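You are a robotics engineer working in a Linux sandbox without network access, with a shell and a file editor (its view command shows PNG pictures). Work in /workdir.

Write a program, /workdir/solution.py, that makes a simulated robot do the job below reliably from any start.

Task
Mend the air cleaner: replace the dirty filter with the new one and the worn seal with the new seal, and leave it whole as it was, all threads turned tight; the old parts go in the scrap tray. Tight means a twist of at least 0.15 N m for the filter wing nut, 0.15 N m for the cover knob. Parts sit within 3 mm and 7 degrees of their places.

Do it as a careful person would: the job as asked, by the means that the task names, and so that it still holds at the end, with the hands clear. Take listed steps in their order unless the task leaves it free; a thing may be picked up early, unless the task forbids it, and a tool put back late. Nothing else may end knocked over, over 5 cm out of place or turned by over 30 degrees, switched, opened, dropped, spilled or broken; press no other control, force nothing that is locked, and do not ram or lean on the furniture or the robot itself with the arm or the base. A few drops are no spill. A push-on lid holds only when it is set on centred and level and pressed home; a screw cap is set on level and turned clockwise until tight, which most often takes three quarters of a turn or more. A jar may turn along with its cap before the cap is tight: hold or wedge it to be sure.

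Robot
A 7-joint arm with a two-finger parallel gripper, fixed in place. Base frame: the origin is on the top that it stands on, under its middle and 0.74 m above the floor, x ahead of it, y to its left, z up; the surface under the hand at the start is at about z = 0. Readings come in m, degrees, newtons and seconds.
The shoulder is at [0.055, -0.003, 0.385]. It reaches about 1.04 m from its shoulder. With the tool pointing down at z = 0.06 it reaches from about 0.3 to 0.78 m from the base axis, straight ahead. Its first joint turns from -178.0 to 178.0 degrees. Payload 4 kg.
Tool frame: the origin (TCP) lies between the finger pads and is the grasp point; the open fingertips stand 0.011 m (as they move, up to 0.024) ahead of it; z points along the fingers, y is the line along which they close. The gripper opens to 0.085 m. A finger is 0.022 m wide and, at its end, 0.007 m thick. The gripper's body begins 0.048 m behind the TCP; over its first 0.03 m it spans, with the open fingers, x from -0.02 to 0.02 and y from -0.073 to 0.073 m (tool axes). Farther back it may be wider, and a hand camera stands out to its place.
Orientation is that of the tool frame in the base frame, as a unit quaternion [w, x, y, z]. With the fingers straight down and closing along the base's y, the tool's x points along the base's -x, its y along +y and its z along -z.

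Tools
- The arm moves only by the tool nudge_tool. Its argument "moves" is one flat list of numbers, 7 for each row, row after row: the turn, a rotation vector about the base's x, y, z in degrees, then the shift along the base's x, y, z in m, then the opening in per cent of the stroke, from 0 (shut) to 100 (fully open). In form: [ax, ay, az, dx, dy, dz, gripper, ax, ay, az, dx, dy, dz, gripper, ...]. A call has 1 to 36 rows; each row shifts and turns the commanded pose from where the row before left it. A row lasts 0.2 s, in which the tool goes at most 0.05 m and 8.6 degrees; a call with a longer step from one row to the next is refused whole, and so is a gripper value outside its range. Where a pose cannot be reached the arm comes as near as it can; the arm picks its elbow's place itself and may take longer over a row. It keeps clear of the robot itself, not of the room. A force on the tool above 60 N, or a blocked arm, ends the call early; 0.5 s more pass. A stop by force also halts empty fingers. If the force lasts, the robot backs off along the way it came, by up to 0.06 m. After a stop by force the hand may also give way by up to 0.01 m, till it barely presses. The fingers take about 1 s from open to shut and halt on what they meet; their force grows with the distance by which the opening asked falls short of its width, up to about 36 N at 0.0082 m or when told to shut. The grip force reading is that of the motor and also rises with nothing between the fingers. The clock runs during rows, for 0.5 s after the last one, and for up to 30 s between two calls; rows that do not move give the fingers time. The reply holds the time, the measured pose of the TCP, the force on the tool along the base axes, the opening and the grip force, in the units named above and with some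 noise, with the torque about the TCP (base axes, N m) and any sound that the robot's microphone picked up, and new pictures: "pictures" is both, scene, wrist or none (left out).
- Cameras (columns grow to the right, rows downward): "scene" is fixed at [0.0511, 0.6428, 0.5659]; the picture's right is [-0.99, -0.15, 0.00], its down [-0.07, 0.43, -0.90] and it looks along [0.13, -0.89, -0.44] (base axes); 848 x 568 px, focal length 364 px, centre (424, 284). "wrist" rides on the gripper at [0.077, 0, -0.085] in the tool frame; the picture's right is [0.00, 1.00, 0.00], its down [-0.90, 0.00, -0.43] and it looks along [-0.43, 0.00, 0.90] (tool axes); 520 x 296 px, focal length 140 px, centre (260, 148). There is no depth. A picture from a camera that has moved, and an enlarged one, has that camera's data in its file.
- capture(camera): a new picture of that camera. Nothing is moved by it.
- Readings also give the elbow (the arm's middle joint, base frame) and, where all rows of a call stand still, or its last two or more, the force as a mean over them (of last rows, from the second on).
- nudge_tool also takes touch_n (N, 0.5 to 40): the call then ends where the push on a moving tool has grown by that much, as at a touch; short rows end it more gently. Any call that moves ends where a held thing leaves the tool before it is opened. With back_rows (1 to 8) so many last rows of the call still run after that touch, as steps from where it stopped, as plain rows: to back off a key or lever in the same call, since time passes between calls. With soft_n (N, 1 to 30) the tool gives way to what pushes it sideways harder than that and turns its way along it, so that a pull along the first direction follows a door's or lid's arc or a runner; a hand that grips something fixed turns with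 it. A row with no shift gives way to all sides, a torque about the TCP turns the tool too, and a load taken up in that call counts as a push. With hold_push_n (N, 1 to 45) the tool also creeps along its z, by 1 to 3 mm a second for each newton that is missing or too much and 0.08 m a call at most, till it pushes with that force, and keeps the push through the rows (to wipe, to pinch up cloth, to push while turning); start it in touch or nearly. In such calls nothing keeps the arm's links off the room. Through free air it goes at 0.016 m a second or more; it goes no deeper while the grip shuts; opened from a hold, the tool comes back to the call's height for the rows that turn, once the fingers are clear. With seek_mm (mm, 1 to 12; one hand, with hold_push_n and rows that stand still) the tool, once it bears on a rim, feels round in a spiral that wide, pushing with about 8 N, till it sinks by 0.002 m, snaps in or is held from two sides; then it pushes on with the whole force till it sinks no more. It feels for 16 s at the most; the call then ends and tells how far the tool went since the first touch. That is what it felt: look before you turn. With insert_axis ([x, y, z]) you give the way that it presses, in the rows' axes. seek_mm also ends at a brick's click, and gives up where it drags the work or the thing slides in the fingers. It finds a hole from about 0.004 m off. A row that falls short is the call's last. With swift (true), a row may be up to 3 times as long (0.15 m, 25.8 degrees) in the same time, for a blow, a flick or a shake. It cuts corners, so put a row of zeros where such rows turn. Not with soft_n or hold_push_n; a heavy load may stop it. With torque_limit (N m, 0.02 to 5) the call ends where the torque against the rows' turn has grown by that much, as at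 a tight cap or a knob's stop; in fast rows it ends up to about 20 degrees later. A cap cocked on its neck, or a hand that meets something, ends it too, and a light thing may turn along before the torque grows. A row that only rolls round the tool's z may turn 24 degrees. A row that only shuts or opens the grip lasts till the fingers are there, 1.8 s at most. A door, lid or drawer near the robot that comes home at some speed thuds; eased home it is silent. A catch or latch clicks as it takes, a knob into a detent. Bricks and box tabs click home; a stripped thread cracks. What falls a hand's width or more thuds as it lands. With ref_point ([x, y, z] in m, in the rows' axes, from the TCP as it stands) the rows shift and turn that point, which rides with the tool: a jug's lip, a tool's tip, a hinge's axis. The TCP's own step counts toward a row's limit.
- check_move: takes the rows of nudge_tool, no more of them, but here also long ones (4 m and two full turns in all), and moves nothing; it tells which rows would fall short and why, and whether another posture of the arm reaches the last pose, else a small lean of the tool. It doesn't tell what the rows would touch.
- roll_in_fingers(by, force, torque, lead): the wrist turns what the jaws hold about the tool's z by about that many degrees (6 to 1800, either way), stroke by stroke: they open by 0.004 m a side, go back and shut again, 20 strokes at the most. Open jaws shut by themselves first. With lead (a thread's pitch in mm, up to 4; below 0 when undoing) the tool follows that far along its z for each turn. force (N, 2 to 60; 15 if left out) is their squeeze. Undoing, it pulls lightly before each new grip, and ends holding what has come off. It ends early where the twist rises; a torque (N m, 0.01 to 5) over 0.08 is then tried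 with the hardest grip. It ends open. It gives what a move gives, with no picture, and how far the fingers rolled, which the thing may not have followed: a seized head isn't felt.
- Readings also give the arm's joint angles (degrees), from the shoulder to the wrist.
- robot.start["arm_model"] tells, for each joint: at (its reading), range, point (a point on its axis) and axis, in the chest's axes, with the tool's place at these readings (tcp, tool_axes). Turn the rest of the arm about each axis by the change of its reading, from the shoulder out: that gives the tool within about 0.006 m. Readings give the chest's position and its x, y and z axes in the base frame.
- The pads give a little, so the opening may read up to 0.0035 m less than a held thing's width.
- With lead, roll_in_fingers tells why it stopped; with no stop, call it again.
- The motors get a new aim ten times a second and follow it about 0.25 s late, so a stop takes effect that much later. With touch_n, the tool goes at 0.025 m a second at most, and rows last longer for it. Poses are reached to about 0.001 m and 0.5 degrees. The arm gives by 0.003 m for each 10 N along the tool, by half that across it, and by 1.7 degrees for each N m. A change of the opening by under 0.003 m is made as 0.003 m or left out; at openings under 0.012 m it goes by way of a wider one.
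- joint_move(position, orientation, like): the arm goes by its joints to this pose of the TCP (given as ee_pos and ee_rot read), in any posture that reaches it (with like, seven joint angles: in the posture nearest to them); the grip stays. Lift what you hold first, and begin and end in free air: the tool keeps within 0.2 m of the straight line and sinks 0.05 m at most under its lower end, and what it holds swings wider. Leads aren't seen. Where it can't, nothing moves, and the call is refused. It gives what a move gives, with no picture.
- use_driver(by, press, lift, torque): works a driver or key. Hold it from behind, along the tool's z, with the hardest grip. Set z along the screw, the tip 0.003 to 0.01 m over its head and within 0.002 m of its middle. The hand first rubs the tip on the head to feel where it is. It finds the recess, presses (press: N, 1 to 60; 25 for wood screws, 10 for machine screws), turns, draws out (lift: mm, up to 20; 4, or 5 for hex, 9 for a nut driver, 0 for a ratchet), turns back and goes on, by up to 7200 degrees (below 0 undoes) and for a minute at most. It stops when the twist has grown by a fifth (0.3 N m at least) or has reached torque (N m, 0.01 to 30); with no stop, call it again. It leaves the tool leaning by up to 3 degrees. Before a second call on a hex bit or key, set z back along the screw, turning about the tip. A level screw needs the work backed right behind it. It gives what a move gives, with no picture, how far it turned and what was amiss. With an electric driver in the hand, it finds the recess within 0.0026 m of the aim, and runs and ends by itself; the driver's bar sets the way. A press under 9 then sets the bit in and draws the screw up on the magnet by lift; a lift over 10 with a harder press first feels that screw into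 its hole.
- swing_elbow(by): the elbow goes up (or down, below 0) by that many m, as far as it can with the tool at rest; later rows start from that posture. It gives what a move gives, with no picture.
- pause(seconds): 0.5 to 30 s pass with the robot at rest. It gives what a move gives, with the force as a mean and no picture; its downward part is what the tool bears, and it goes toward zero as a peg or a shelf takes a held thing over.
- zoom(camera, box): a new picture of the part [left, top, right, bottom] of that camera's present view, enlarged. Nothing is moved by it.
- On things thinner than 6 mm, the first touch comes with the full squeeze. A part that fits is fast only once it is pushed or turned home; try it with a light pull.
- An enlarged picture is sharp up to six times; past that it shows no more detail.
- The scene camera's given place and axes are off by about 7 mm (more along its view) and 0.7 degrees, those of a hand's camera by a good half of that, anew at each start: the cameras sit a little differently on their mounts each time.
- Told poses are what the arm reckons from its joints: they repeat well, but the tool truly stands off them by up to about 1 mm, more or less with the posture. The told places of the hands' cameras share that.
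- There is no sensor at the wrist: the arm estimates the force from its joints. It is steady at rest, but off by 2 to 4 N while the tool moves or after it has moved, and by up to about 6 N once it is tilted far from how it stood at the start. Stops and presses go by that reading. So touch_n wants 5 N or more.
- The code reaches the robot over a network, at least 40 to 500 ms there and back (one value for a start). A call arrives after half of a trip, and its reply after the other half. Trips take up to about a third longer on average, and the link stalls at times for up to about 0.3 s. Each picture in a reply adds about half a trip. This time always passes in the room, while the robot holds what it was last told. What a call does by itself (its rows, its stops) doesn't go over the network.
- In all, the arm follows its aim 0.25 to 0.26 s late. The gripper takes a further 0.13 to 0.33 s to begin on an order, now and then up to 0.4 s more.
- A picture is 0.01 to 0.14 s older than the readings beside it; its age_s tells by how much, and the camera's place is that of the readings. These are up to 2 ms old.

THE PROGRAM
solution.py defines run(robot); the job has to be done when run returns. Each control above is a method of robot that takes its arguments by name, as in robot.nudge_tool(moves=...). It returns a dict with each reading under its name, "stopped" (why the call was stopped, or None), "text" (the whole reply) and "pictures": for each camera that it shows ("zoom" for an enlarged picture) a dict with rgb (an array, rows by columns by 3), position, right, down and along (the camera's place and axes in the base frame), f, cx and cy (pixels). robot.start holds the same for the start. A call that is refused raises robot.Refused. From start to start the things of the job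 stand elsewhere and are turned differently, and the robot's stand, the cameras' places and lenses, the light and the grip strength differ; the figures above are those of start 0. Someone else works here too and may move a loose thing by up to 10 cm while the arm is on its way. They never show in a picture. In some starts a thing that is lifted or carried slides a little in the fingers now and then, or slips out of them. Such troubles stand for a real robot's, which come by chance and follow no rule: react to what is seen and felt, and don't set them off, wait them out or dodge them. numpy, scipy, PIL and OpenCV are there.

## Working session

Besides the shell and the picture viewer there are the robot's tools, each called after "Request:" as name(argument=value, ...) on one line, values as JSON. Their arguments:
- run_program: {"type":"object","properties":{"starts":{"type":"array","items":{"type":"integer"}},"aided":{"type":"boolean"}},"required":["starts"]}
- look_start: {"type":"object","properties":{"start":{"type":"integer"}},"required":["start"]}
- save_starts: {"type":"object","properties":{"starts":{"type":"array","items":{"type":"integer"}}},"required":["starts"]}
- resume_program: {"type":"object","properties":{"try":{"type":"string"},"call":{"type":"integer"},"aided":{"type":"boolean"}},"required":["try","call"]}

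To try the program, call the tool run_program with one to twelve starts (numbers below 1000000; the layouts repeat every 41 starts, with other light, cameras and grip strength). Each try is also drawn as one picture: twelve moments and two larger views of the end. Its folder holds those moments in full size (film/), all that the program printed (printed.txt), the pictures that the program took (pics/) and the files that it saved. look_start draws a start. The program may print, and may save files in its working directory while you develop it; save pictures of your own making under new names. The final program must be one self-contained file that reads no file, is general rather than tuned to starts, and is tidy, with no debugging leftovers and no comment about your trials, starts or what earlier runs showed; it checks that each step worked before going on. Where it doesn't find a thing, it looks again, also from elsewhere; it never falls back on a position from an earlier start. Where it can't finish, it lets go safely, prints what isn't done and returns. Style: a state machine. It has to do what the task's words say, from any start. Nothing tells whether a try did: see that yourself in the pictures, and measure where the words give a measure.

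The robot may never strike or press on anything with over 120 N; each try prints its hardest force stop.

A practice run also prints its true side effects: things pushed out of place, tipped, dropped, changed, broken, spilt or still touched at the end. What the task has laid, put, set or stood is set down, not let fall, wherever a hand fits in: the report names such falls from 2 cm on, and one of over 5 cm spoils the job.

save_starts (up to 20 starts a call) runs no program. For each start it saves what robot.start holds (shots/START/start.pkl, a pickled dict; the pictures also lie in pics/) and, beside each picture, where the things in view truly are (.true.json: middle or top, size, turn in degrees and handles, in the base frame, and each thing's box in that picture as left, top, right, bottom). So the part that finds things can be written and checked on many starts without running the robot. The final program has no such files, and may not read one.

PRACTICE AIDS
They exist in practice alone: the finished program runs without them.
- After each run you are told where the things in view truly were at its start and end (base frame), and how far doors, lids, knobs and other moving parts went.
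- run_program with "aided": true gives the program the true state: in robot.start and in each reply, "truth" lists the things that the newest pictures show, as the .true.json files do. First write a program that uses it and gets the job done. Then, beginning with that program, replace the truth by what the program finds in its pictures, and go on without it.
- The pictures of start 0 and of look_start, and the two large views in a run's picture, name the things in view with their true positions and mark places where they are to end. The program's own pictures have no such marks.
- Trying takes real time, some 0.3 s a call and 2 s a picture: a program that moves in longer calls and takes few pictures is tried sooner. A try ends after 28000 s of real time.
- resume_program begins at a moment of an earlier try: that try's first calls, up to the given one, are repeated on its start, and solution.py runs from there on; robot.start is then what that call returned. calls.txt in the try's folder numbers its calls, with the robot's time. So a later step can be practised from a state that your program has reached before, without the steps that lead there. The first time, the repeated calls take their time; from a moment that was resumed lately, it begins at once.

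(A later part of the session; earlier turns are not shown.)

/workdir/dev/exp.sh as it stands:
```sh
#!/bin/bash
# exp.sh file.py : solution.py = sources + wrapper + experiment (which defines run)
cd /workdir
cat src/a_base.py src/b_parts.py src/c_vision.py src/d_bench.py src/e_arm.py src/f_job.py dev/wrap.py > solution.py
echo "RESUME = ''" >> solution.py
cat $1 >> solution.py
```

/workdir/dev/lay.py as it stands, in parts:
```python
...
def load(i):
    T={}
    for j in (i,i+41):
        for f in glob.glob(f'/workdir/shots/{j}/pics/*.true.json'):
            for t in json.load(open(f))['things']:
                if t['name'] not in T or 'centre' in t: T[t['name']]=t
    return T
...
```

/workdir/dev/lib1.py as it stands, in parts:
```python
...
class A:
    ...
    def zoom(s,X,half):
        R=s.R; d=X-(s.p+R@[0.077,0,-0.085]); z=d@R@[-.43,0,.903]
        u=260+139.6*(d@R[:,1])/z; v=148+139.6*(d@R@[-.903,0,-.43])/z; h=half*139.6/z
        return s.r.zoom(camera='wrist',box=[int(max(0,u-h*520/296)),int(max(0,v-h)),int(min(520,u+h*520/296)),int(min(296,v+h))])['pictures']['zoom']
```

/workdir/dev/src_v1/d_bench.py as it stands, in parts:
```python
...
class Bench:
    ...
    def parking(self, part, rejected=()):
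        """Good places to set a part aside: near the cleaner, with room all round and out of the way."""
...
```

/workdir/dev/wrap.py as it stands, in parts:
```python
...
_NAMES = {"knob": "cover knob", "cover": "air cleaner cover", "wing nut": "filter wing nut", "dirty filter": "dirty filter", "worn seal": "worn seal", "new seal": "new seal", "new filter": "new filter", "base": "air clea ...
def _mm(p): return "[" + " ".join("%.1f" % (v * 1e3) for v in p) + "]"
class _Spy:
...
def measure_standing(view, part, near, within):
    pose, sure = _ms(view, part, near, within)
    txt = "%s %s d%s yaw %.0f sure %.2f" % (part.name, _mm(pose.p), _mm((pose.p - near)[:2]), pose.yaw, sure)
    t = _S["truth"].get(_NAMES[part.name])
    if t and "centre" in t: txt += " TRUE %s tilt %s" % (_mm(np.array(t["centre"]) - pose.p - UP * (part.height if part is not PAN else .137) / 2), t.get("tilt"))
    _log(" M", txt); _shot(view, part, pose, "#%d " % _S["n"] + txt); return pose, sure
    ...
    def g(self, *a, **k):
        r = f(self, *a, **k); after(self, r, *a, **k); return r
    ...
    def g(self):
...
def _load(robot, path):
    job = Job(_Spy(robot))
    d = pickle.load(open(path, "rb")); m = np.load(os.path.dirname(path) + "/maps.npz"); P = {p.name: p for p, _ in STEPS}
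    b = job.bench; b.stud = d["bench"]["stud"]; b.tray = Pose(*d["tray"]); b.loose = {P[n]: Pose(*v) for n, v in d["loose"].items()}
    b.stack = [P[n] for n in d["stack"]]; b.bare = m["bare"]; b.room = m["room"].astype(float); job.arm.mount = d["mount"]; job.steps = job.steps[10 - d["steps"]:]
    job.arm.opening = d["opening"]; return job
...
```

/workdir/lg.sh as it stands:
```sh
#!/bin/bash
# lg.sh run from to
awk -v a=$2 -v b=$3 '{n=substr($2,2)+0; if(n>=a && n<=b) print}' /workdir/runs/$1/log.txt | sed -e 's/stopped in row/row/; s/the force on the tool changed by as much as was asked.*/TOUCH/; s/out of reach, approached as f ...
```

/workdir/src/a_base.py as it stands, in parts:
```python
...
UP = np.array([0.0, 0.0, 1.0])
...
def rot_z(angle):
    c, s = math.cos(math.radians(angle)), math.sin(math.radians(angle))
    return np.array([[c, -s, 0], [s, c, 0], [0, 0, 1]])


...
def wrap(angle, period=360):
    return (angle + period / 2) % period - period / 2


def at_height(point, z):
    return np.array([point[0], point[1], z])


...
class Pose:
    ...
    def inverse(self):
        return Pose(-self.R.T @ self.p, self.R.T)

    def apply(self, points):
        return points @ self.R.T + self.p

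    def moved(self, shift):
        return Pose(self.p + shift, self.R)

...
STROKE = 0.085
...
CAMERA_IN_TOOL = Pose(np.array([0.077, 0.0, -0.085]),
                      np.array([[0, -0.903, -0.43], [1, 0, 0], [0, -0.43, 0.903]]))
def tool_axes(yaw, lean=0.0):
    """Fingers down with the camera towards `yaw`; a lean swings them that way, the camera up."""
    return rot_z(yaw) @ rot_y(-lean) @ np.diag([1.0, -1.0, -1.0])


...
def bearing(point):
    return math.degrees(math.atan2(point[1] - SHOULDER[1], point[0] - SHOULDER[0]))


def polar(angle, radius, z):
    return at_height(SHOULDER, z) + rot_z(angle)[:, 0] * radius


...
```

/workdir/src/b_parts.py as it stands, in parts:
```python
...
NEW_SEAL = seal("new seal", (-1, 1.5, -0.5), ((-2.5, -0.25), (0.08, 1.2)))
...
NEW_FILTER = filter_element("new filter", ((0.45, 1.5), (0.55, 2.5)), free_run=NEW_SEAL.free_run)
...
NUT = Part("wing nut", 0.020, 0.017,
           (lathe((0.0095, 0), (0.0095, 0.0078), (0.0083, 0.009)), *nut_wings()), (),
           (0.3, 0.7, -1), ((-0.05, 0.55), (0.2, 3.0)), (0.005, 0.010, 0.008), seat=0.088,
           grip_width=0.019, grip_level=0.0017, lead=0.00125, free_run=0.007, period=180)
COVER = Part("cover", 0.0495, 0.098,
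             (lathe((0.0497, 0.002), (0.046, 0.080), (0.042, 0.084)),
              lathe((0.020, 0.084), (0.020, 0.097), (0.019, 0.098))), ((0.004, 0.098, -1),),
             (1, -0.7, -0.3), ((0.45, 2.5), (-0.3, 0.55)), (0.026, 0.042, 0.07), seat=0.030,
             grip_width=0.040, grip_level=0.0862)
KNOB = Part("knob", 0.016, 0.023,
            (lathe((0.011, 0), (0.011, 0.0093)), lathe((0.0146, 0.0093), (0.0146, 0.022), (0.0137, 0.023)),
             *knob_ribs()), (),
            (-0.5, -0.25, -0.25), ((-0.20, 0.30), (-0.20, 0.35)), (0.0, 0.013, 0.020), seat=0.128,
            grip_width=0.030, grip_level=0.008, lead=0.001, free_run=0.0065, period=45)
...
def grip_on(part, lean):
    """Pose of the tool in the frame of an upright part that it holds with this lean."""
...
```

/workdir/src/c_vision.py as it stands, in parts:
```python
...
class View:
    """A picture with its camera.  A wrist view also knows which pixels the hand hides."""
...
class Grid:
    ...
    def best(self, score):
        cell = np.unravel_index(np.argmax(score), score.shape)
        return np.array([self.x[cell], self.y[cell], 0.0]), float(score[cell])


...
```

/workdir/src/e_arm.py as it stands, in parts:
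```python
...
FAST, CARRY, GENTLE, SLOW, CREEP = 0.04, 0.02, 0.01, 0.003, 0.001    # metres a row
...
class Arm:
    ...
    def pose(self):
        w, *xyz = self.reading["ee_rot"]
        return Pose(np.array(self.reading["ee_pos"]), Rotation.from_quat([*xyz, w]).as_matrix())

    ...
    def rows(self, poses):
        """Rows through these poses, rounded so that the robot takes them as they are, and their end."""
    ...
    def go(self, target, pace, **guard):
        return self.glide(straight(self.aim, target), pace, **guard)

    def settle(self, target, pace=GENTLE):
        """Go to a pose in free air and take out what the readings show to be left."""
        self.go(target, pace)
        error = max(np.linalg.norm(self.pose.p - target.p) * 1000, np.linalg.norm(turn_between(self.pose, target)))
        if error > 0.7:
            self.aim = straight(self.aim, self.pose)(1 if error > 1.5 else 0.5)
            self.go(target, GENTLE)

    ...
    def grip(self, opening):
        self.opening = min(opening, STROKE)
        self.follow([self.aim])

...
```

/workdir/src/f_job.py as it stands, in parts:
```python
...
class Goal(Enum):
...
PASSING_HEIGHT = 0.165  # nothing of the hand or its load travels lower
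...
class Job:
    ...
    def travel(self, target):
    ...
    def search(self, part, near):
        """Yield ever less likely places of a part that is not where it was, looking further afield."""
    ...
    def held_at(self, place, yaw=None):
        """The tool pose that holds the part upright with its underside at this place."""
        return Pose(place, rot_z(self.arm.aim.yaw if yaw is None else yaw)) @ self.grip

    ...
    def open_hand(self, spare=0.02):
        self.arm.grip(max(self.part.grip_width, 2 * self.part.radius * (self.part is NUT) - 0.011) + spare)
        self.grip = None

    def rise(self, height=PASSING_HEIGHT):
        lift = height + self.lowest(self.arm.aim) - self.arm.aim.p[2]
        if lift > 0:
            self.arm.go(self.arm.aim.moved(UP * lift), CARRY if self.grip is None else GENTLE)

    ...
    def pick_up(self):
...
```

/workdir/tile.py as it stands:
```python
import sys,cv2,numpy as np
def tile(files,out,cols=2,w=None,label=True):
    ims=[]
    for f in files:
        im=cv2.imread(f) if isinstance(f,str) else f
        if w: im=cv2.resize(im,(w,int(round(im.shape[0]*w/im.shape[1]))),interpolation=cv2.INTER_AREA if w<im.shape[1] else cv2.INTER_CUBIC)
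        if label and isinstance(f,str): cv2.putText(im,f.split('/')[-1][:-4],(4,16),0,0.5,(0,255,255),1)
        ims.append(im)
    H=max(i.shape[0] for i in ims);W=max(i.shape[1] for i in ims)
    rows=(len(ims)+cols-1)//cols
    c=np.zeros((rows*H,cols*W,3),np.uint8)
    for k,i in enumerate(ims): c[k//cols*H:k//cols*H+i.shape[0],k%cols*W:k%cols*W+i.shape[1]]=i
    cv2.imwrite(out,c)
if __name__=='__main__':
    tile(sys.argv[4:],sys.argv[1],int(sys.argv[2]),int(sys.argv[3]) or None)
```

```bash
cd /workdir; ./lg.sh 035_start15 117 124 | cut -c1-140;  ./lg.sh 035_start15 364 388 | cut -c1-140; ./lg.sh 035_start10 252 266 | cut -c1-140
```

```text
 235.6 #117 n 4 [463.1 200.3 183.6] yaw 26.3 lean 0.0 F [-0.5, -0.1, 1.6] T 0.0 w 59.9 ff 0 j -3 3 41 -2 
 237.1 #118 n 4 [463.0 200.6 158.4] yaw 26.3 lean 0.0 F [0.9, -0.3, 1.2] T 0.02 w 59.9 ff 0 j -3 3 37 -2 
 238.9 #119 n 6 {'tn': 6} [462.0 200.4 138.9] yaw 26.3 lean 0.0 F [0.2, 0.9, 2.1] T 0.16 w 59.9 ff 0 j -3 3 34 -3 
 240.5 #120 n 1 [462.1 200.5 139.0] yaw 26.3 lean 0.1 F [0.3, 0.9, 2.4] T 0.15 w 38.5 ff 45 j -3 3 34 -3 
 243.0 #121 n 9 {'tn': 8} [463.1 200.6 150.9] yaw 26.3 lean 0.1 F [0.0, 0.4, -0.5] T -0.14 w 38.5 ff 45 j -3 3 36 -3 
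 249.0 #122 n 27 {'tn': 10} [462.9 200.8 273.8] yaw 26.3 lean 0.1 F [0.5, -1.2, -0.9] T 0.03 w 38.5 ff 45 j -4 2 55 -2 
 249.0 #123 M held cover d[0.5 0.1 -3.5] pitch -0.0 sure 0.99 TRUE [-0.5 -0.5 -3.6] tilt 0
 249.0 #123 STATE set_down cover
 249.0 #124 P [301.0 -7.3 270.4] rel 0 lean 0 cost 0.00
 697.8 #364 P [542.6 -9.1 26.1] rel -22 lean 0 cost 0.05
 700.4 #365 n 9 [542.9 -9.5 185.9] yaw -23.0 lean -0.2 F [1.4, 1.4, -0.2] T -0.07 w 54.4 ff 0 j 14 -12 46 -10 
 702.1 #366 n 5 [542.1 -9.7 91.1] yaw -22.8 lean -0.1 F [0.2, 2.3, 1.3] T 0.06 w 54.4 ff 0 j 12 -16 34 -7 
 703.3 #367 n 3 [542.8 -9.1 91.4] yaw -23.1 lean 0.2 F [0.9, -0.4, 0.6] T 0.04 w 54.4 ff 0 j 12 -16 33 -7 
 703.3 #368 M wing nut [542.6 -9.2 0.0] d[0.0 -0.1] yaw -23 sure 0.84 TRUE [-1.6 0.2 0.5] tilt 0
 705.4 #369 n 5 [542.5 -8.8 49.1] yaw -23.1 lean 0.1 F [-0.6, -1.0, 1.4] T 0.11 w 54.4 ff 0 j 10 -17 28 -6 
 707.4 #370 n 7 {'tn': 6} [542.4 -9.3 26.3] yaw -23.1 lean 0.1 F [-0.5, 0.2, 1.4] T 0.14 w 54.4 ff 0 j 9 -18 26 -6 
 709.3 #371 n 1 [542.6 -9.2 26.6] yaw -23.1 lean 0.1 F [-0.4, 0.3, 1.4] T 0.15 w 18.9 ff 45 j 9 -18 26 -6 
 710.9 #372 n 5 [543.2 -9.2 46.3] yaw -23.1 lean 0.2 F [1.0, -0.1, -1.1] T 0.13 w 18.9 ff 45 j 10 -17 28 -6 
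 710.9 #373 M held wing nut d[-1.8 -0.0 0.0] pitch -0.0 sure 0.94 TRUE [-0.6 1.2 -3.2] tilt 0
 710.9 #373 STATE fit wing nut
 710.9 #374 P [403.2 169.7 191.1] rel 0 lean 0 cost 0.00
 714.0 #375 n 10 [542.6 -9.1 191.5] yaw -23.1 lean 0.2 F [-0.2, -0.2, -0.3] T 0.03 w 18.9 ff 44 j 15 -12 46 -10 
 717.7 #376 n 15 [403.5 169.5 191.1] yaw 26.2 lean 0.1 F [0.8, 0.3, 0.5] T 0.04 w 18.9 ff 45 j 1 -1 35 1 
 717.7 #377 M base [463.2 199.4 0.0] d[-0.0 0.0] yaw -0 sure 0.96 TRUE [-2.2 -0.4 0.5] tilt 0
 722.2 #378 n 18 [462.2 200.9 191.1] yaw 116.0 lean 0.2 F [0.2, 0.5, 1.4] T -0.06 w 18.9 ff 45 j -22 18 44 73 
 722.2 #379 M held wing nut d[-0.0 -0.0 0.0] pitch -0.0 sure 0.94 TRUE [2.7 -1.5 -2.8] tilt 0
 724.1 #380 n 5 [462.1 201.3 167.3] yaw 116.0 lean 0.2 F [-2.1, -1.2, 0.4] T -0.07 w 18.9 ff 45 j -20 19 40 71 
 728.1 #381 n 17 {'tn': 6} [462.0 200.6 124.2] yaw 116.0 lean 0.2 F [-0.3, 0.6, 1.6] T 0.17 w 18.9 ff 45 j -18 22 34 69 
 729.8 #382 n 8 {'tn': 5} [461.8 200.1 123.7] yaw 116.0 lean 0.2 F [-1.0, 0.0, 1.7] T 0.17 w 18.9 ff 45 j -18 22 34 69 row 6: TOUCH
 729.8 #382 STATE tighten wing nut
 736.7 #383 n 25 {'tl': 0.3} [463.3 198.0 123.8] yaw -63.3 lean -0.1 F [-3.4, -2.8, 5.8] T 0.07 w 18.9 ff 45 j 28 -33 38 -59 
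 738.6 #384 n 1 [463.4 198.5 123.9] yaw -63.3 lean -0.1 F [0.5, 0.0, 1.8] T -0.1 w 49.2 ff 0 j 28 -33 38 -59 
 741.8 #385 n 13 [463.7 200.5 122.3] yaw 116.9 lean -0.2 F [-0.3, -0.9, 1.9] T -0.08 w 49.6 ff 0 j -18 23 34 70 
 743.5 #386 n 1 [461.9 199.5 122.0] yaw 116.7 lean -0.2 F [-3.8, -2.4, 2.6] T -0.13 w 18.1 ff 44 j -18 22 35 70 
 745.4 #387 n 13 {'tl': 0.3} [461.9 199.4 121.8] yaw 66.7 lean -0.1 F [0.4, 0.4, -0.7] T 0.05 w 17.8 ff 45 j -6 7 32 34 row 5: TORQUE
 749.2 #388 n 16 {'tl': 0.35} [461.9 199.5 121.7] yaw 36.6 lean -0.3 F [-3.0, -0.6, 0.6] T -0.03 w 17.8 ff 45 j 1 -2 32 12 
 546.4 #252 P [311.1 -16.7 250.0] rel -73 lean 0 cost 0.17
 552.2 #253 n 21 [311.0 -17.1 250.6] yaw -77.1 lean -0.1 F [-0.5, -0.3, -2.5] T -0.07 w 56.4 ff 37 j 12 -2 39 -69 
 553.7 #254 n 3 [311.2 -17.3 250.5] yaw -77.2 lean -0.1 F [-0.5, -0.4, -2.2] T -0.08 w 56.4 ff 37 j 12 -2 39 -69 
 553.7 #255 M tray [324.0 -84.0 0.0] yaw 135 score 0.98
 553.7 #256 P [354.6 -114.9 57.5] rel -15 lean 0 cost 0.97
 557.8 #257 n 9 [354.7 -115.4 218.5] yaw -36.5 lean -0.1 F [-1.2, -1.1, -0.6] T -0.15 w 56.0 ff 36 j 7 -4 35 -10 
 560.4 #258 n 9 [354.6 -114.8 97.9] yaw -36.6 lean -0.1 F [-1.3, -0.5, -2.6] T -0.19 w 56.0 ff 36 j 2 -8 10 -6 
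 560.4 #259 M held dirty filter d[-2.6 0.0 7.0] pitch -1.2 sure 0.87 TRUE [-1.8 0.2 6.0] tilt 1
 562.4 #260 n 3 [355.1 -115.7 94.3] yaw -36.5 lean 1.1 F [-0.9, -1.1, -0.8] T -0.02 w 56.0 ff 36 j 2 -8 8 -6 
 565.0 #261 n 9 {'tn': 6} [355.9 -116.2 69.0] yaw -36.5 lean 1.1 F [-0.8, -2.3, 0.0] T 0.03 w 56.0 ff 36 j 0 -9 3 -6 
 567.4 #262 n 8 {'tn': 5} [356.2 -116.1 64.4] yaw -36.5 lean 0.9 F [-1.1, -2.0, 4.5] T -0.01 w 56.0 ff 36 j 0 -9 2 -6 
 568.8 #263 n 1 [355.9 -115.8 63.2] yaw -36.5 lean 0.9 F [-1.0, -2.2, 1.2] T -0.06 w 72.0 ff 0 j 0 -9 2 -6 
 570.8 #264 n 6 [356.0 -115.8 127.1] yaw -36.5 lean 0.9 F [0.4, -1.5, -0.6] T -0.2 w 72.0 ff 0 j 4 -8 14 -6 
 570.8 #264 STATE check dirty filter
 570.8 #265 M dirty filter [355.9 -115.7 4.0] d[0.1 0.1] yaw 4 sure 0.93 TRUE [0.1 -0.3 -0.0] tilt 0
 570.8 #265 STATE choose worn seal
 570.8 #265 STATE lift_off worn seal
 572.6 #266 n 1 [356.1 -115.8 127.1] yaw -36.5 lean 0.9 F [0.4, -1.5, -0.7] T -0.18 w 65.9 ff 0 j 4 -8 15 -6 
```

```bash
cd /workdir; ls runs/035_start15/state*; grep -n "STATE choose" runs/035_start15/log.txt | head -5; awk '$1>=205 && $1<=216' runs/035_start15/calls.txt | cut -c1-100; sed -n 205,216p runs/035_start15/calls.txt | cut -c1-100
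cat > dev/x_drop.py <<'E'
def run(robot):
    job = _load(robot, "/workdir/runs/035_start15/state_213.pkl"); arm, bench = job.arm, job.bench
    def truth(part):
        arm.robot.capture(camera="scene"); t = _S["truth"].get(_NAMES[part.name]); arm.robot.capture(camera="wrist"); t = _S["truth"].get(_NAMES[part.name]); return t
    # grip force against draw-in
    for part in (KNOB, COVER):
        job.steps = [(part, Goal.ASIDE)]
        job.open_hand(0.025); p = bench.loose[part]; grip = grip_on(part, 0)
        hand = Pose(p.p, rot_z(bearing(p.p) + (wrap(p.yaw - bearing(p.p), 45) if part is KNOB else 0))) @ grip
        job.travel(hand.moved(UP * 0.05))
        for short in (0.03, 0.007, 0.006, 0.005, 0.004, 0.003):
            arm.settle(hand); arm.grip(part.grip_width - short); z0 = arm.pose.p[2]; ff = arm.reading["finger_force"]; w = arm.width
            arm.go(hand.moved(UP * 0.02), GENTLE); t = truth(part)
            print(part.name, "short", short, "ff", ff, "w", w, "rise %.1f" % ((t["centre"][2] - part.height / 2 - (arm.pose.p[2] - hand.p[2])) * 1e3), t.get("tilt"))
            arm.settle(hand.moved(UP * 0.001)); job.open_hand()
        job.rise()
    for part in (KNOB, NUT, NEW_SEAL, NEW_FILTER):
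        job.steps = [(part, Goal.ASIDE)]
        for k in range(3):
            try:
                job.grip = None; job.pick_up()
                place = bench.parking(part)[0]
                hand = job.held_at(at_height(place, PASSING_HEIGHT)); d = rot_z(70 * k + 40)[:, 0]
                job.travel(hand.moved(-d * 0.08))
                poses = [hand.moved(d * (-0.08 + 0.02 * i)) for i in range(1, 9)]
                moves, end = arm.rows(poses)
                for i in range(1, 8): moves[7 * i + 6] = 100
                arm.opening = STROKE; arm.reading = arm.robot.nudge_tool(moves=moves); arm.aim = arm.pose; job.grip = None
                arm.reading = arm.robot.pause(seconds=3); t = truth(part)
                print(part.name, "drop at", _mm(place), "->", t["centre"], "tilt", t.get("tilt"))
                if t.get("tilt", 0) > 10 and t.get("tilt", 0) < 170: break
                bench.loose[part] = Pose(at_height(t["centre"], 0))
            except Setback as e:
                print("setback", e); job.grip = None; job.open_hand(); job.rise(); break
E
dev/exp.sh dev/x_drop.py
```

```text
runs/035_start15/state_110.pkl
runs/035_start15/state_137.pkl
runs/035_start15/state_213.pkl
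runs/035_start15/state_244.pkl
runs/035_start15/state_278.pkl
runs/035_start15/state_295.pkl
runs/035_start15/state_32.pkl
runs/035_start15/state_325.pkl
runs/035_start15/state_362.pkl
runs/035_start15/state_454.pkl
runs/035_start15/state_467.pkl
runs/035_start15/state_480.pkl
runs/035_start15/state_487.pkl
runs/035_start15/state_494.pkl
30:  48.3 #32 STATE choose knob
115: 227.5 #110 STATE choose cover
146: 268.5 #137 STATE choose wing nut
230: 442.6 #213 STATE choose dirty filter
266: 492.8 #244 STATE choose worn seal
205 430.1 s nudge_tool
206 432.5 s nudge_tool
207 432.6 s zoom
208 434.2 s nudge_tool
209 436.6 s nudge_tool
210 439.4 s nudge_tool
211 440.8 s nudge_tool
212 442.6 s nudge_tool
213 442.7 s zoom
214 444.3 s nudge_tool
215 444.5 s check_move
216 446.1 s nudge_tool
205 430.1 s nudge_tool
206 432.5 s nudge_tool
207 432.6 s zoom
208 434.2 s nudge_tool
209 436.6 s nudge_tool
210 439.4 s nudge_tool
211 440.8 s nudge_tool
212 442.6 s nudge_tool
213 442.7 s zoom
214 444.3 s nudge_tool
215 444.5 s check_move
216 446.1 s nudge_tool
```

Request:
resume_program(try="035_start15", call=213, aided=true)

```text
start 15: the program ran to its end; ended at 882 s after 318 calls; force stops 1, the hardest at 75 N; side effects: none; picture: runs/036_start15/film.png
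truly, at the start (base frame, m): air cleaner base middle [0.461, 0.2, 0.069], turned -7.0 degrees; new seal middle [0.737, 0.039, 0.005], turned 6.0 degrees; new filter middle [0.705, 0.166, 0.024], turned -125.0 degrees; air cleaner cover middle [0.461, 0.2, 0.079], turned -7.0 degrees; cover knob middle [0.461, 0.2, 0.139], turned -7.0 degrees; scrap tray top [0.19, 0.22, 0.004], turned 0.0 degrees; air cleaner leaflet middle [0.382, 0.487, 0.133], turned -18.0 degrees; scrap tray middle [0.19, 0.22, 0.015], turned 0.0 degrees
truly, at the end (base frame, m): air cleaner base middle [0.461, 0.2, 0.069], turned -7.0 degrees; new seal middle [0.604, -0.026, 0.021], turned -120.0 degrees; new filter middle [0.609, 0.061, 0.024], turned 120.0 degrees; air cleaner cover middle [0.393, -0.042, 0.049], turned -39.0 degrees; filter wing nut middle [0.447, -0.069, 0.009], turned -131.0 degrees; cover knob middle [0.604, -0.016, 0.014], turned 46.0 degrees; dirty filter middle [0.461, 0.2, 0.064], turned -7.0 degrees; worn seal middle [0.461, 0.2, 0.035], turned -7.0 degrees; scrap tray top [0.19, 0.22, 0.004], turned 0.0 degrees; scrap tray middle [0.19, 0.22, 0.015], turned 0.0 degrees
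knob short 0.03 ff 45.0 w 0.0296 rise 0.5 0
knob short 0.007 ff 38.8 w 0.0296 rise 0.6 0
knob short 0.006 ff 26.8 w 0.0292 rise 0.4 0
knob short 0.005 ff 23.0 w 0.0289 rise 0.3 1
knob short 0.004 ff 16.3 w 0.0289 rise 0.3 0
knob short 0.003 ff 17.1 w 0.0289 rise 0.3 0
cover short 0.03 ff 44.4 w 0.0385 rise 0.0 0
cover short 0.007 ff 34.7 w 0.0385 rise -0.6 0
cover short 0.006 ff 26.8 w 0.0381 rise 0.3 0
cover short 0.005 ff 21.7 w 0.0381 rise 0.1 0
cover short 0.004 ff 17.5 w 0.0381 rise 0.0 0
cover short 0.003 ff 5.4 w 0.0381 rise 0.2 0
knob drop at [610.0 80.0 0.0] -> [0.59, -0.007, 0.015] tilt 90
wing nut drop at [540.0 20.0 0.0] -> [0.512, 0.043, 0.009] tilt 0
wing nut drop at [540.0 20.0 0.0] -> [0.434, -0.059, 0.009] tilt 0
SETBACK t682 #182 pick_up stopped in row 2: the force on the tool passed its limit at 75 N (the readings are from after the stop); the c
setback stopped in row 2: the force on the tool passed its limit at 75 N (the readings are from after the stop); the commanded pose is now the measured one
new seal drop at [580.0 40.0 0.0] -> [0.483, -0.003, 0.005] tilt 0
new seal drop at [580.0 40.0 0.0] -> [0.606, -0.035, 0.169] tilt 1
new seal drop at [580.0 40.0 0.0] -> [0.601, -0.027, 0.021] tilt 123
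new filter drop at [600.0 50.0 0.0] -> [0.583, 0.024, 0.024] tilt 0
new filter drop at [600.0 50.0 0.0] -> [0.615, 0.126, 0.024] tilt 180
new filter drop at [600.0 50.0 0.0] -> [0.609, 0.061, 0.024] tilt 180
```

```bash
cd /workdir; grep -n "held\|SETBACK" runs/036_start15/log.txt | cut -c1-140; ./lg.sh 036_start15 172 186 | cut -c1-150
```

```text
89: 576.6 #112  M held knob d[-2.4 -0.0 -0.6] pitch -2.3 sure 0.91 TRUE [-0.9 0.4 -3.5] tilt 0
106: 603.7 #130  M held wing nut d[-1.6 -0.0 0.0] pitch -0.0 sure 0.85 TRUE [-0.0 0.5 -3.4] tilt 0
128: 637.0 #153  M held wing nut d[-0.1 -0.0 0.0] pitch -0.0 sure 0.94 TRUE [2.9 1.4 -3.6] tilt 0
157: 682.3 #182 SETBACK pick_up Setback stopped in row 2: the force on the tool passed its limit at 75 N (the readings are from after the st
175: 707.3 #200  M held new seal d[-0.4 0.1 -2.1] pitch 5.5 sure 0.88 TRUE [-1.1 -0.1 -3.4] tilt 0
194: 739.2 #220  M held new seal d[-0.9 -0.1 0.0] pitch -0.0 sure 0.73 TRUE [-0.6 -0.3 -1.2] tilt 1
224: 784.4 #252  M held new seal d[-0.5 0.1 -2.3] pitch 0.9 sure 0.76 TRUE [-1.2 0.2 -3.7] tilt 180
242: 812.3 #271  M held new filter d[-0.6 0.1 -2.2] pitch -0.7 sure 0.89 TRUE [-1.9 -0.3 -2.6] tilt 0
260: 841.1 #290  M held new filter d[-3.4 0.0 3.4] pitch -1.5 sure 0.91 TRUE [-3.9 -0.5 2.4] tilt 1
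278: 868.1 #309  M held new filter d[-0.7 0.1 -2.0] pitch -1.1 sure 0.83 TRUE [-1.6 -0.1 -2.8] tilt 180
 668.4 #172 n 6 [434.2 -58.8 305.0] yaw 26.6 lean -0.2 F [0.3, 0.0, 0.1] T 0.07 w 54.4 ff 0 j 5 -1 56 37 
 670.6 #173 n 8 [435.0 -58.1 94.9] yaw 26.5 lean -0.1 F [-0.7, 3.1, 10.5] T 0.14 w 57.0 ff 3 j 1 -3 19 39 
 671.9 #174 n 3 [434.5 -57.9 89.0] yaw 26.5 lean 0.2 F [-1.4, 1.8, 7.4] T -0.01 w 57.3 ff 1 j 2 -3 17 38 
 671.9 #175 M wing nut [447.8 -68.5 0.0] d[13.2 -10.2] yaw 49 sure 0.62 TRUE [-0.8 -0.5 0.5] tilt 0
 671.9 #176 P [447.8 -68.5 26.1] rel 59 lean 0 cost 23.53
 675.0 #177 n 8 [434.3 -59.0 301.9] yaw 26.5 lean 0.2 F [-0.2, 1.1, 2.0] T 0.08 w 54.4 ff 0 j 6 -1 55 37 
 676.7 #178 n 5 [447.9 -69.4 301.5] yaw 49.0 lean 0.1 F [-1.9, 0.5, 0.8] T -0.03 w 54.4 ff 0 j 2 0 55 59 
 678.9 #179 n 8 [447.8 -69.2 102.5] yaw 49.1 lean 0.1 F [-3.9, -0.5, 38.0] T 0.24 w 56.2 ff 10 j 0 0 23 60 
 680.9 #180 n 4 [448.3 -69.6 101.5] yaw 49.2 lean -0.0 F [-8.4, -1.9, 58.4] T 0.34 w 58.1 ff 16 j 0 0 24 60 
 680.9 #181 M wing nut [448.1 -68.9 0.0] d[0.3 -0.3] yaw 49 sure 0.73 TRUE [-1.1 -0.1 0.5] tilt 0
 682.3 #182 n 5 [448.5 -69.3 99.6] yaw 49.1 lean -0.1 F [0.1, -1.3, 1.8] T 0.05 w 67.7 ff 0 j -1 0 25 60 row 2: the force on the tool passed its limit
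 682.3 #182 SETBACK pick_up Setback row 2: the force on the tool passed its limit at 75 N (the readings are from after the stop); the commanded pose i
 682.3 #184 truth [0.447, -0.069, 0.009] 0 [0.0, 0.017] stud [461.6 199.9 0.0]
 683.9 #185 n 1 [448.9 -68.5 104.3] yaw 49.2 lean 0.1 F [-0.9, 1.7, 10.0] T -0.12 w 49.6 ff 3 j -1 0 25 60 
 685.9 #186 n 7 [448.2 -69.7 189.2] yaw 49.2 lean 0.1 F [-0.2, -0.2, 0.5] T -0.06 w 48.8 ff 0 j -1 0 38 60 
 685.9 #186 STATE pick_up new seal
```

```bash
cd /workdir; cat src/a_base.py > /tmp/ab.py; python - <<'E'
import sys,pickle,glob; sys.path.insert(0,'/tmp')
from ab import *
np.set_printoptions(precision=1,suppress=True)
out=[]
for s in sorted(int(f.split('/')[1]) for f in glob.glob('shots/*/start.pkl')):
    d=pickle.load(open(f'shots/{s}/start.pkl','rb')); p=d['pictures']['wrist']
    w,*xyz=d['ee_rot']; H=Pose(np.array(d['ee_pos']),Rotation.from_quat([*xyz,w]).as_matrix())
    C=H.inverse()@Pose(np.array(p['position']),Rotation.from_matrix(np.stack([p['right'],p['down'],p['along']],1)).as_matrix())
    r=Rotation.from_matrix(CAMERA_IN_TOOL.R.T@C.R).as_rotvec(degrees=True)
    out.append(np.r_[(C.p-CAMERA_IN_TOOL.p)*1e3,r,p['f']])
    if s in (0,2,4,5,7,10,11,15,20): print(s,out[-1])
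out=np.array(out); print(out.std(0),abs(out).max(0))
E
```

```text
0 [  0.6  -0.5   0.3  -0.   -0.1  -0.1 139.6]
2 [ -0.1  -1.1   0.6  -0.   -0.   -0.  139.6]
4 [ -0.   -0.8   0.4  -0.1  -0.    0.  139.6]
5 [  0.9  -0.2   0.5  -0.2   0.   -0.1 139.6]
7 [  0.2   0.6   0.5  -0.1  -0.    0.  139.6]
10 [  0.7   0.7   0.6   0.   -0.    0.1 139.6]
11 [ -1.5  -0.1   0.6  -0.   -0.   -0.1 139.6]
15 [ -2.7   0.7   3.7  -0.1  -0.1   0.1 139.6]
20 [  0.8  -0.8   0.8  -0.1   0.    0.1 139.6]
[0.8 0.7 0.5 0.1 0.  0.1 0. ] [  2.7   1.2   3.7   0.2   0.1   0.1 139.6]
```

```bash
cd /workdir; ls runs/035_start15/pics | head -30 | tr '\n' ' '; python - <<'E'
import sys,json,glob,re; sys.path.insert(0,'/tmp')
from ab import *
np.set_printoptions(precision=1,suppress=True)
for run in ('035_start15','035_start11'):
    log={}; last=None
    for l in open(f'runs/{run}/log.txt'):
        m=re.search(r'#(\d+)\s+\. nudge \d+ .*?\[(\S+) (\S+) (\S+)\] yaw (\S+) lean (\S+)',l)
        if m: log[int(m[1])]=Pose(np.array([float(m[k]) for k in(2,3,4)])/1e3,tool_axes(float(m[5]),float(m[6])))
    fs=sorted(glob.glob(f'runs/{run}/pics/*.json'))
    k=0
    for f in fs:
        d=json.load(open(f))
        if 'true' in f or 'scene' in f: continue
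        pos=np.array(d['position']); best=min(log.values(),key=lambda H:np.linalg.norm(H.apply(CAMERA_IN_TOOL.p)-pos))
        k+=1
        if k%6==0: print(run,f[-18:],(best.inverse().apply(pos)-CAMERA_IN_TOOL.p)*1e3)
E
```

```text
000_scene.json 000_scene.png 000_wrist.json 000_wrist.png 007_wrist.json 007_wrist.png 008_scene.json 008_scene.png 011_wrist.json 011_wrist.png 015_wrist.json 015_wrist.png 019_wrist.json 019_wrist.png 022_wrist.json 022_wrist.png 026_zoom.json 026_zoom.png 029_zoom.json 029_zoom.png 034_zoom.json 034_zoom.png 038_zoom.json 038_zoom.png 045_zoom.json 045_zoom.png 124_zoom.json 124_zoom.png 127_wrist.json 127_wrist.png 035_start15 ics/022_wrist.json [-0.3  0.8  3.9]
035_start15 pics/124_zoom.json [-0.7  0.  -1.3]
035_start15 ics/157_wrist.json [-0.4 -0.6  3.7]
035_start15 pics/247_zoom.json [-0.3 -0.3  3.5]
035_start15 pics/287_zoom.json [-0.1 -0.3  3.6]
035_start15 pics/332_zoom.json [-1.  -0.8  3.5]
035_start15 pics/372_zoom.json [ 1.9 -0.1 -0.4]
035_start15 pics/417_zoom.json [-0.6 -1.5  3.3]
035_start15 pics/512_zoom.json [-0.  -0.3 -0. ]
035_start15 pics/545_zoom.json [ 1.  -0.8  0.2]
035_start11 ics/020_wrist.json [0.9 0.5 1.1]
035_start11 pics/120_zoom.json [0.2 1.7 1.1]
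035_start11 ics/156_wrist.json [1.4 0.9 0.9]
035_start11 pics/245_zoom.json [ 0.9 -0.7  0.9]
035_start11 pics/285_zoom.json [1.1 0.  0.3]
035_start11 pics/331_zoom.json [1.  0.4 1.2]
035_start11 pics/367_zoom.json [ 1.  -0.3  0.8]
035_start11 pics/408_zoom.json [ 0.3 -0.6  0.9]
035_start11 pics/494_zoom.json [1.  0.6 0.1]
035_start11 pics/534_zoom.json [ 0.6 -0.7  1.2]
035_start11 pics/568_zoom.json [1.1 0.4 0.8]
035_start11 pics/586_zoom.json [1.1 0.4 0.7]
```

```bash
cd /workdir; cat > dev/x_seat.py <<'E'
def run(robot):
    job = Job(_Spy(robot)); arm = job.arm
    def seat(rep, key="wrist", H=None):
        if H is None:
            w, *xyz = rep["ee_rot"]; H = Pose(np.array(rep["ee_pos"]), Rotation.from_quat([*xyz, w]).as_matrix())
        C = H.inverse() @ View(rep["pictures"][key]).told
        return _mm(C.p - CAMERA_IN_TOOL.p) + str(Rotation.from_matrix(CAMERA_IN_TOOL.R.T @ C.R).as_rotvec(degrees=True).round(2))
    print("start", seat(robot.start), seat(robot.capture(camera="wrist")))
    arm.go(Pose(at_height(arm.aim.p, 0.42), arm.aim.R), FAST)
    for ang, turn, lean, r in ((0, 0, 0, .45), (0, 90, 0, .45), (0, -90, 0, .45), (40, 0, 30, .6)):
        job.travel(Pose(polar(ang, r, 0.40), tool_axes(ang + turn, lean)))
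        z = robot.zoom(camera="wrist", box=[100, 100, 200, 160])
        print(ang, turn, lean, seat(z, "zoom", arm.pose), seat(robot.capture(camera="wrist")), [k for k in z if k != "truth"])
E
dev/exp.sh dev/x_seat.py
```

```text
(no output)
```

Request:
run_program(starts=[15,11], aided=true)

```text
start 15: the program crashed; ended at 0 s after 1 calls; force stops 0; side effects: none; picture: runs/037_start15/film.png
truly, at the start (base frame, m): air cleaner base middle [0.461, 0.2, 0.069], turned -7.0 degrees; new seal middle [0.737, 0.039, 0.005], turned 6.0 degrees; new filter middle [0.705, 0.166, 0.024], turned -125.0 degrees; air cleaner cover middle [0.461, 0.2, 0.079], turned -7.0 degrees; cover knob middle [0.461, 0.2, 0.139], turned -7.0 degrees; scrap tray top [0.19, 0.22, 0.004], turned 0.0 degrees; air cleaner leaflet middle [0.382, 0.487, 0.133], turned -18.0 degrees; scrap tray middle [0.19, 0.22, 0.015], turned 0.0 degrees
truly, at the end (base frame, m): air cleaner base middle [0.461, 0.2, 0.069], turned -7.0 degrees; new seal middle [0.737, 0.039, 0.005], turned 6.0 degrees; new filter middle [0.705, 0.166, 0.024], turned -125.0 degrees; air cleaner cover middle [0.461, 0.2, 0.079], turned -7.0 degrees; cover knob middle [0.461, 0.2, 0.139], turned -7.0 degrees; scrap tray top [0.19, 0.22, 0.004], turned 0.0 degrees; air cleaner leaflet middle [0.382, 0.487, 0.133], turned -18.0 degrees; scrap tray middle [0.19, 0.22, 0.015], turned 0.0 degrees
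Traceback (most recent call last):
  File "solution.py", line 1612, in run
    print("start", seat(robot.start), seat(robot.capture(camera="wrist")))
                                      ~~~~^^^^^^^^^^^^^^^^^^^^^^^^^^^^^^^
  File "solution.py", line 1609, in seat
    w, *xyz = rep["ee_rot"]; H = Pose(np.array(rep["ee_pos"]), Rotation.from_quat([*xyz, w]).as_matrix())
              ~~~^^^^^^^^^^
KeyError: 'ee_rot'

start 11: the program crashed; ended at 1 s after 1 calls; force stops 0; side effects: none; picture: runs/037_start11/film.png
truly, at the start (base frame, m): air cleaner base middle [0.595, -0.208, 0.069], turned -41.0 degrees; new seal middle [0.799, -0.355, 0.005], turned -29.0 degrees; new filter middle [0.483, -0.373, 0.024], turned 40.0 degrees; air cleaner cover middle [0.595, -0.208, 0.079], turned -41.0 degrees; cover knob middle [0.595, -0.208, 0.139], turned -41.0 degrees; scrap tray top [0.396, -0.085, 0.004], turned -45.0 degrees
truly, at the end (base frame, m): air cleaner base middle [0.595, -0.208, 0.069], turned -41.0 degrees; new seal middle [0.799, -0.355, 0.005], turned -29.0 degrees; new filter middle [0.483, -0.373, 0.024], turned 40.0 degrees; air cleaner cover middle [0.595, -0.208, 0.079], turned -41.0 degrees; cover knob middle [0.595, -0.208, 0.139], turned -41.0 degrees; scrap tray top [0.396, -0.085, 0.004], turned -45.0 degrees
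Traceback (most recent call last):
  File "solution.py", line 1612, in run
    print("start", seat(robot.start), seat(robot.capture(camera="wrist")))
                                      ~~~~^^^^^^^^^^^^^^^^^^^^^^^^^^^^^^^
  File "solution.py", line 1609, in seat
    w, *xyz = rep["ee_rot"]; H = Pose(np.array(rep["ee_pos"]), Rotation.from_quat([*xyz, w]).as_matrix())
              ~~~^^^^^^^^^^
KeyError: 'ee_rot'
```

```bash
cd /workdir; sed -i 's/seat(robot.capture(camera="wrist")))$/seat(robot.capture(camera="wrist"), H=arm.pose))/; s/seat(robot.capture(camera="wrist")), \[k for k in z if k != "truth"\])/seat(robot.nudge_tool(moves=[0,0,0,0,0,0,100], pictures="wrist")))/' dev/x_seat.py; grep -n seat dev/x_seat.py; dev/exp.sh dev/x_seat.py
```

```text
3:    def seat(rep, key="wrist", H=None):
8:    print("start", seat(robot.start), seat(robot.capture(camera="wrist"), H=arm.pose))
13:        print(ang, turn, lean, seat(z, "zoom", arm.pose), seat(robot.nudge_tool(moves=[0,0,0,0,0,0,100], pictures="wrist")))
```

Request:
run_program(starts=[15,11], aided=true)

```text
start 15: the program ran to its end; ended at 32 s after 18 calls; force stops 0; side effects: none; picture: runs/038_start15/film.png
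truly, at the start (base frame, m): air cleaner base middle [0.461, 0.2, 0.069], turned -7.0 degrees; new seal middle [0.737, 0.039, 0.005], turned 6.0 degrees; new filter middle [0.705, 0.166, 0.024], turned -125.0 degrees; air cleaner cover middle [0.461, 0.2, 0.079], turned -7.0 degrees; cover knob middle [0.461, 0.2, 0.139], turned -7.0 degrees; scrap tray top [0.19, 0.22, 0.004], turned 0.0 degrees; air cleaner leaflet middle [0.382, 0.487, 0.133], turned -18.0 degrees; scrap tray middle [0.19, 0.22, 0.015], turned 0.0 degrees
truly, at the end (base frame, m): air cleaner base middle [0.461, 0.2, 0.069], turned -7.0 degrees; new seal middle [0.737, 0.039, 0.005], turned 6.0 degrees; new filter middle [0.705, 0.166, 0.024], turned -125.0 degrees; air cleaner cover middle [0.461, 0.2, 0.079], turned -7.0 degrees; cover knob middle [0.461, 0.2, 0.139], turned -7.0 degrees; scrap tray top [0.19, 0.22, 0.004], turned 0.0 degrees; air cleaner leaflet middle [0.382, 0.487, 0.133], turned -18.0 degrees
start [-2.7 0.7 3.7][-0.05 -0.07  0.1 ] [-2.6 0.7 3.7][-0.06 -0.07  0.06]
0 0 0 [-0.4 -0.7 3.6][-0.03  0.02  0.04] [-0.5 -0.5 3.6][-0.05 -0.03  0.14]
0 90 0 [-0.9 1.0 3.8][-0.07 -0.06  0.06] [-1.1 1.1 3.8][-0.07 -0.06  0.04]
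0 -90 0 [-2.1 -0.9 3.4][ 0.04 -0.06  0.18] [-2.2 -0.7 3.4][ 0.04 -0.19  0.13]
40 0 30 [-0.9 0.3 4.0][-0.    0.06  0.09] [-0.9 0.3 4.0][-0.01  0.06  0.09]

start 11: the program ran to its end; ended at 39 s after 17 calls; force stops 0; side effects: none; picture: runs/038_start11/film.png
truly, at the start (base frame, m): air cleaner base middle [0.595, -0.208, 0.069], turned -41.0 degrees; new seal middle [0.799, -0.355, 0.005], turned -29.0 degrees; new filter middle [0.483, -0.373, 0.024], turned 40.0 degrees; air cleaner cover middle [0.595, -0.208, 0.079], turned -41.0 degrees; cover knob middle [0.595, -0.208, 0.139], turned -41.0 degrees; scrap tray top [0.396, -0.085, 0.004], turned -45.0 degrees
truly, at the end (base frame, m): air cleaner base middle [0.595, -0.208, 0.069], turned -41.0 degrees; new seal middle [0.799, -0.355, 0.005], turned -29.0 degrees; new filter middle [0.483, -0.373, 0.024], turned 40.0 degrees; air cleaner cover middle [0.595, -0.208, 0.079], turned -41.0 degrees; cover knob middle [0.595, -0.208, 0.139], turned -41.0 degrees; scrap tray top [0.396, -0.085, 0.004], turned -45.0 degrees; oil bottle middle [0.414, 0.463, 0.109], turned -57.0 degrees
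start [-1.5 -0.1 0.6][-0.02 -0.03 -0.07] [-1.5 -0.1 0.6][-0.02 -0.04 -0.08]
0 0 0 [1.0 0.4 0.9][-0.03  0.04  0.07] [1.0 0.3 0.7][-0.04  0.04  0.07]
0 90 0 [-0.5 1.1 0.3][-0.09  0.05  0.14] [-0.4 0.9 0.6][-0.09  0.08  0.07]
0 -90 0 [-0.1 -1.4 0.7][ 0.08  0.01 -0.04] [-0.2 -1.1 0.7][ 0.08 -0.05  0.09]
40 0 30 [0.7 0.8 1.1][-0.13  0.08  0.12] [0.7 0.8 1.1][-0.13  0.08  0.12]
```

```bash
cd /workdir; grep -h "M wing nut" runs/035_start{5,15,7,20,4,10,11}/log.txt | awk '$2>"#380"' | grep " 88.0\]" | cut -c1-130; ls runs/035_start5/m042* runs/035_start15/m045*; python tile.py view/a.jpg 3 520 runs/035_start5/m0426_*.jpg runs/035_start15/m0451_*.jpg 2>&1 | tail -1
```

```text
 927.0 #426  M wing nut [543.5 -288.7 88.0] d[-0.7 0.1] yaw 47 sure 0.39 TRUE [0.5 -1.3 -0.5] tilt 0
 932.3 #433  M wing nut [543.7 -288.4 88.0] d[-0.4 0.4] yaw 47 sure 0.39 TRUE [0.3 -1.6 -0.5] tilt 0
 937.7 #440  M wing nut [543.4 -288.6 88.0] d[-0.7 0.2] yaw 47 sure 0.43 TRUE [0.6 -1.4 -0.5] tilt 0
 965.5 #454  M wing nut [544.2 -288.6 88.0] d[0.6 -0.2] yaw 31 sure 0.42 TRUE [-0.2 -0.4 -0.5] tilt 0
 970.8 #461  M wing nut [544.0 -288.0 88.0] d[0.3 0.3] yaw 29 sure 0.47 TRUE [0.0 -1.0 -0.5] tilt 0
 991.8 #472  M wing nut [543.1 -287.6 88.0] d[-0.5 0.7] yaw 4 sure 0.54 TRUE [0.9 -1.4 -0.5] tilt 0
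 902.6 #451  M wing nut [463.0 199.7 88.0] d[-0.6 0.0] yaw -66 sure 0.40 TRUE [-1.0 -0.7 -0.5] tilt 0
 906.6 #458  M wing nut [462.6 200.2 88.0] d[-0.7 0.4] yaw -64 sure 0.47 TRUE [-0.6 -1.2 -0.5] tilt 0
 927.0 #472  M wing nut [462.6 199.8 88.0] d[-1.0 0.1] yaw -67 sure 0.48 TRUE [-0.6 0.2 -0.5] tilt 0
 945.7 #484  M wing nut [463.8 200.0 88.0] d[-0.5 0.1] yaw -65 sure 0.40 TRUE [-1.8 -0.0 -0.5] tilt 0
 949.7 #491  M wing nut [463.6 200.2 88.0] d[-0.6 0.3] yaw -64 sure 0.40 TRUE [-1.6 -0.2 -0.5] tilt 0
 952.2 #497  M wing nut [464.6 199.2 88.0] d[0.3 -0.8] yaw -64 sure 0.40 TRUE [-2.6 0.8 -0.5] tilt 0
 831.7 #419  M wing nut [380.6 -323.9 88.0] d[-0.4 -0.3] yaw 21 sure 0.49 TRUE [1.4 -1.1 -0.5] tilt 0
 885.2 #420  M wing nut [399.8 -296.1 88.0] d[-0.3 -0.6] yaw 14 sure 0.50 TRUE [1.2 1.1 -0.5] tilt 0
 869.8 #446  M wing nut [443.4 -384.4 88.0] d[-0.5 -0.5] yaw 67 sure 0.59 TRUE [0.6 1.4 -0.5] tilt 0
 991.4 #454  M wing nut [558.9 -237.2 88.0] d[-0.3 0.2] yaw 49 sure 0.51 TRUE [0.1 0.2 -0.5] tilt 0
1020.3 #432  M wing nut [597.2 -208.0 88.0] d[0.7 0.8] yaw 29 sure 0.42 TRUE [-1.2 0.0 -0.5] tilt 0
runs/035_start15/m0451_2.jpg
runs/035_start15/m0451_3.jpg
runs/035_start15/m0451_4.jpg
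runs/035_start15/m0451_5.jpg
runs/035_start15/m0451_6.jpg
runs/035_start15/m0458_0.jpg
runs/035_start15/m0458_1.jpg
runs/035_start15/m0458_7.jpg
runs/035_start15/m0458_8.jpg
runs/035_start15/m0458_9.jpg
runs/035_start5/m0426_1.jpg
runs/035_start5/m0426_2.jpg
runs/035_start5/m0426_3.jpg
runs/035_start5/m0426_4.jpg
runs/035_start5/m0426_5.jpg
```

```bash
cd /workdir; python tile.py view/a.jpg 2 520 runs/035_start5/m0426_2.jpg runs/035_start15/m0451_3.jpg runs/035_start11/m0432_*.jpg 2>&1 | tail -1; python tile.py view/a.jpg 2 520 runs/035_start5/m0426_2.jpg runs/035_start15/m0451_3.jpg
```

```text
(no output)
```

View /workdir/view/a.jpg

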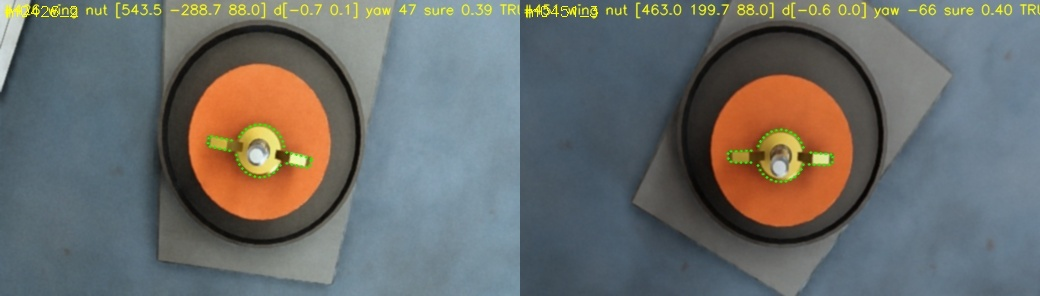

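```bash
cd /workdir; cat > dev/t_nut.py <<'E'
import sys,json,glob,re,dataclasses
src="".join(open(f'/workdir/src/{n}.py').read() for n in('a_base','b_parts','c_vision'))
exec(src)
from PIL import Image
def pic(f):
    d=json.load(open(f[:-4]+'.json')); d['rgb']=np.array(Image.open(f).convert('RGB')); return d
cases=[]
for run in sorted(glob.glob('runs/035_*')):
    zs={int(f.split('/')[-1].split('_')[0]):f for f in glob.glob(run+'/pics/*zoom.png')}
    calls=[l.split() for l in open(run+'/calls.txt') if l[0].isdigit()]
    seen=set()
    for l in open(run+'/log.txt'):
        m=re.search(r'(\S+) #(\d+)\s+M wing nut \[(\S+) (\S+) (\S+)\] .* yaw (\S+) sure (\S+)',l)
        if m and m[5] in('0.0','88.0') and m[2] not in seen:
            seen.add(m[2]); p=np.array([float(m[k]) for k in(3,4,5)])/1e3
            cases.append((run,int(m[2]),p,float(m[6]),float(m[7])))
print(len(cases))
data=[]
for run,n,p,yaw,sure in cases:
    best=None
    ov=glob.glob(f'{run}/m{n:04d}_*.jpg')[0]; o=cv2.imread(ov)[20:,:,::-1].astype(float)
    for f in glob.glob(run+'/pics/*zoom.png'):
        k=int(f.split('/')[-1].split('_')[0])
        if n-3<=k<=n+90:
            d=pic(f)
            if d['rgb'].shape[:2]!=(o.shape[0]+20,o.shape[1]): continue
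            e=abs(d['rgb'][20:]-o).mean()
            if best is None or e<best[0]: best=e,d
    if best and best[0]<8: data.append((run,n,p,yaw,sure,best[1]))
import pickle; pickle.dump(data,open('/tmp/nut.pkl','wb'))
for tint in ((0.3,0.7,-1),(-0.9,2,-1.1),(-0.6,1.7,-1.1),(-0.4,1.4,-1.0),(-1.2,2.4,-1.2)):
    part=dataclasses.replace(NUT,tint=tint); g={'dirty':[],'bench':[],'orange':[]}
    for run,n,p,yaw,sure,d in data:
        pose,s=measure_standing(View(d),part,p,0.008)
        g['bench' if p[2]==0 else 'dirty' if n<300 else 'orange'].append(s)
    print(tint,{k:(len(v),round(min(v),2),round(np.mean(v),2)) for k,v in g.items()})
E
python dev/t_nut.py
```

```text
40
(0.3, 0.7, -1) {'dirty': (8, np.float64(0.52), np.float64(0.7)), 'bench': (15, np.float64(0.31), np.float64(0.58)), 'orange': (17, np.float64(0.25), np.float64(0.37))}
(-0.9, 2, -1.1) {'dirty': (8, np.float64(0.55), np.float64(0.64)), 'bench': (15, np.float64(0.36), np.float64(0.52)), 'orange': (17, np.float64(0.33), np.float64(0.58))}
(-0.6, 1.7, -1.1) {'dirty': (8, np.float64(0.27), np.float64(0.62)), 'bench': (15, np.float64(0.38), np.float64(0.56)), 'orange': (17, np.float64(0.33), np.float64(0.58))}
(-0.4, 1.4, -1.0) {'dirty': (8, np.float64(0.29), np.float64(0.63)), 'bench': (15, np.float64(0.39), np.float64(0.55)), 'orange': (17, np.float64(0.33), np.float64(0.55))}
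(-1.2, 2.4, -1.2) {'dirty': (8, np.float64(0.33), np.float64(0.58)), 'bench': (15, np.float64(0.34), np.float64(0.52)), 'orange': (17, np.float64(0.0), np.float64(0.59))}
```

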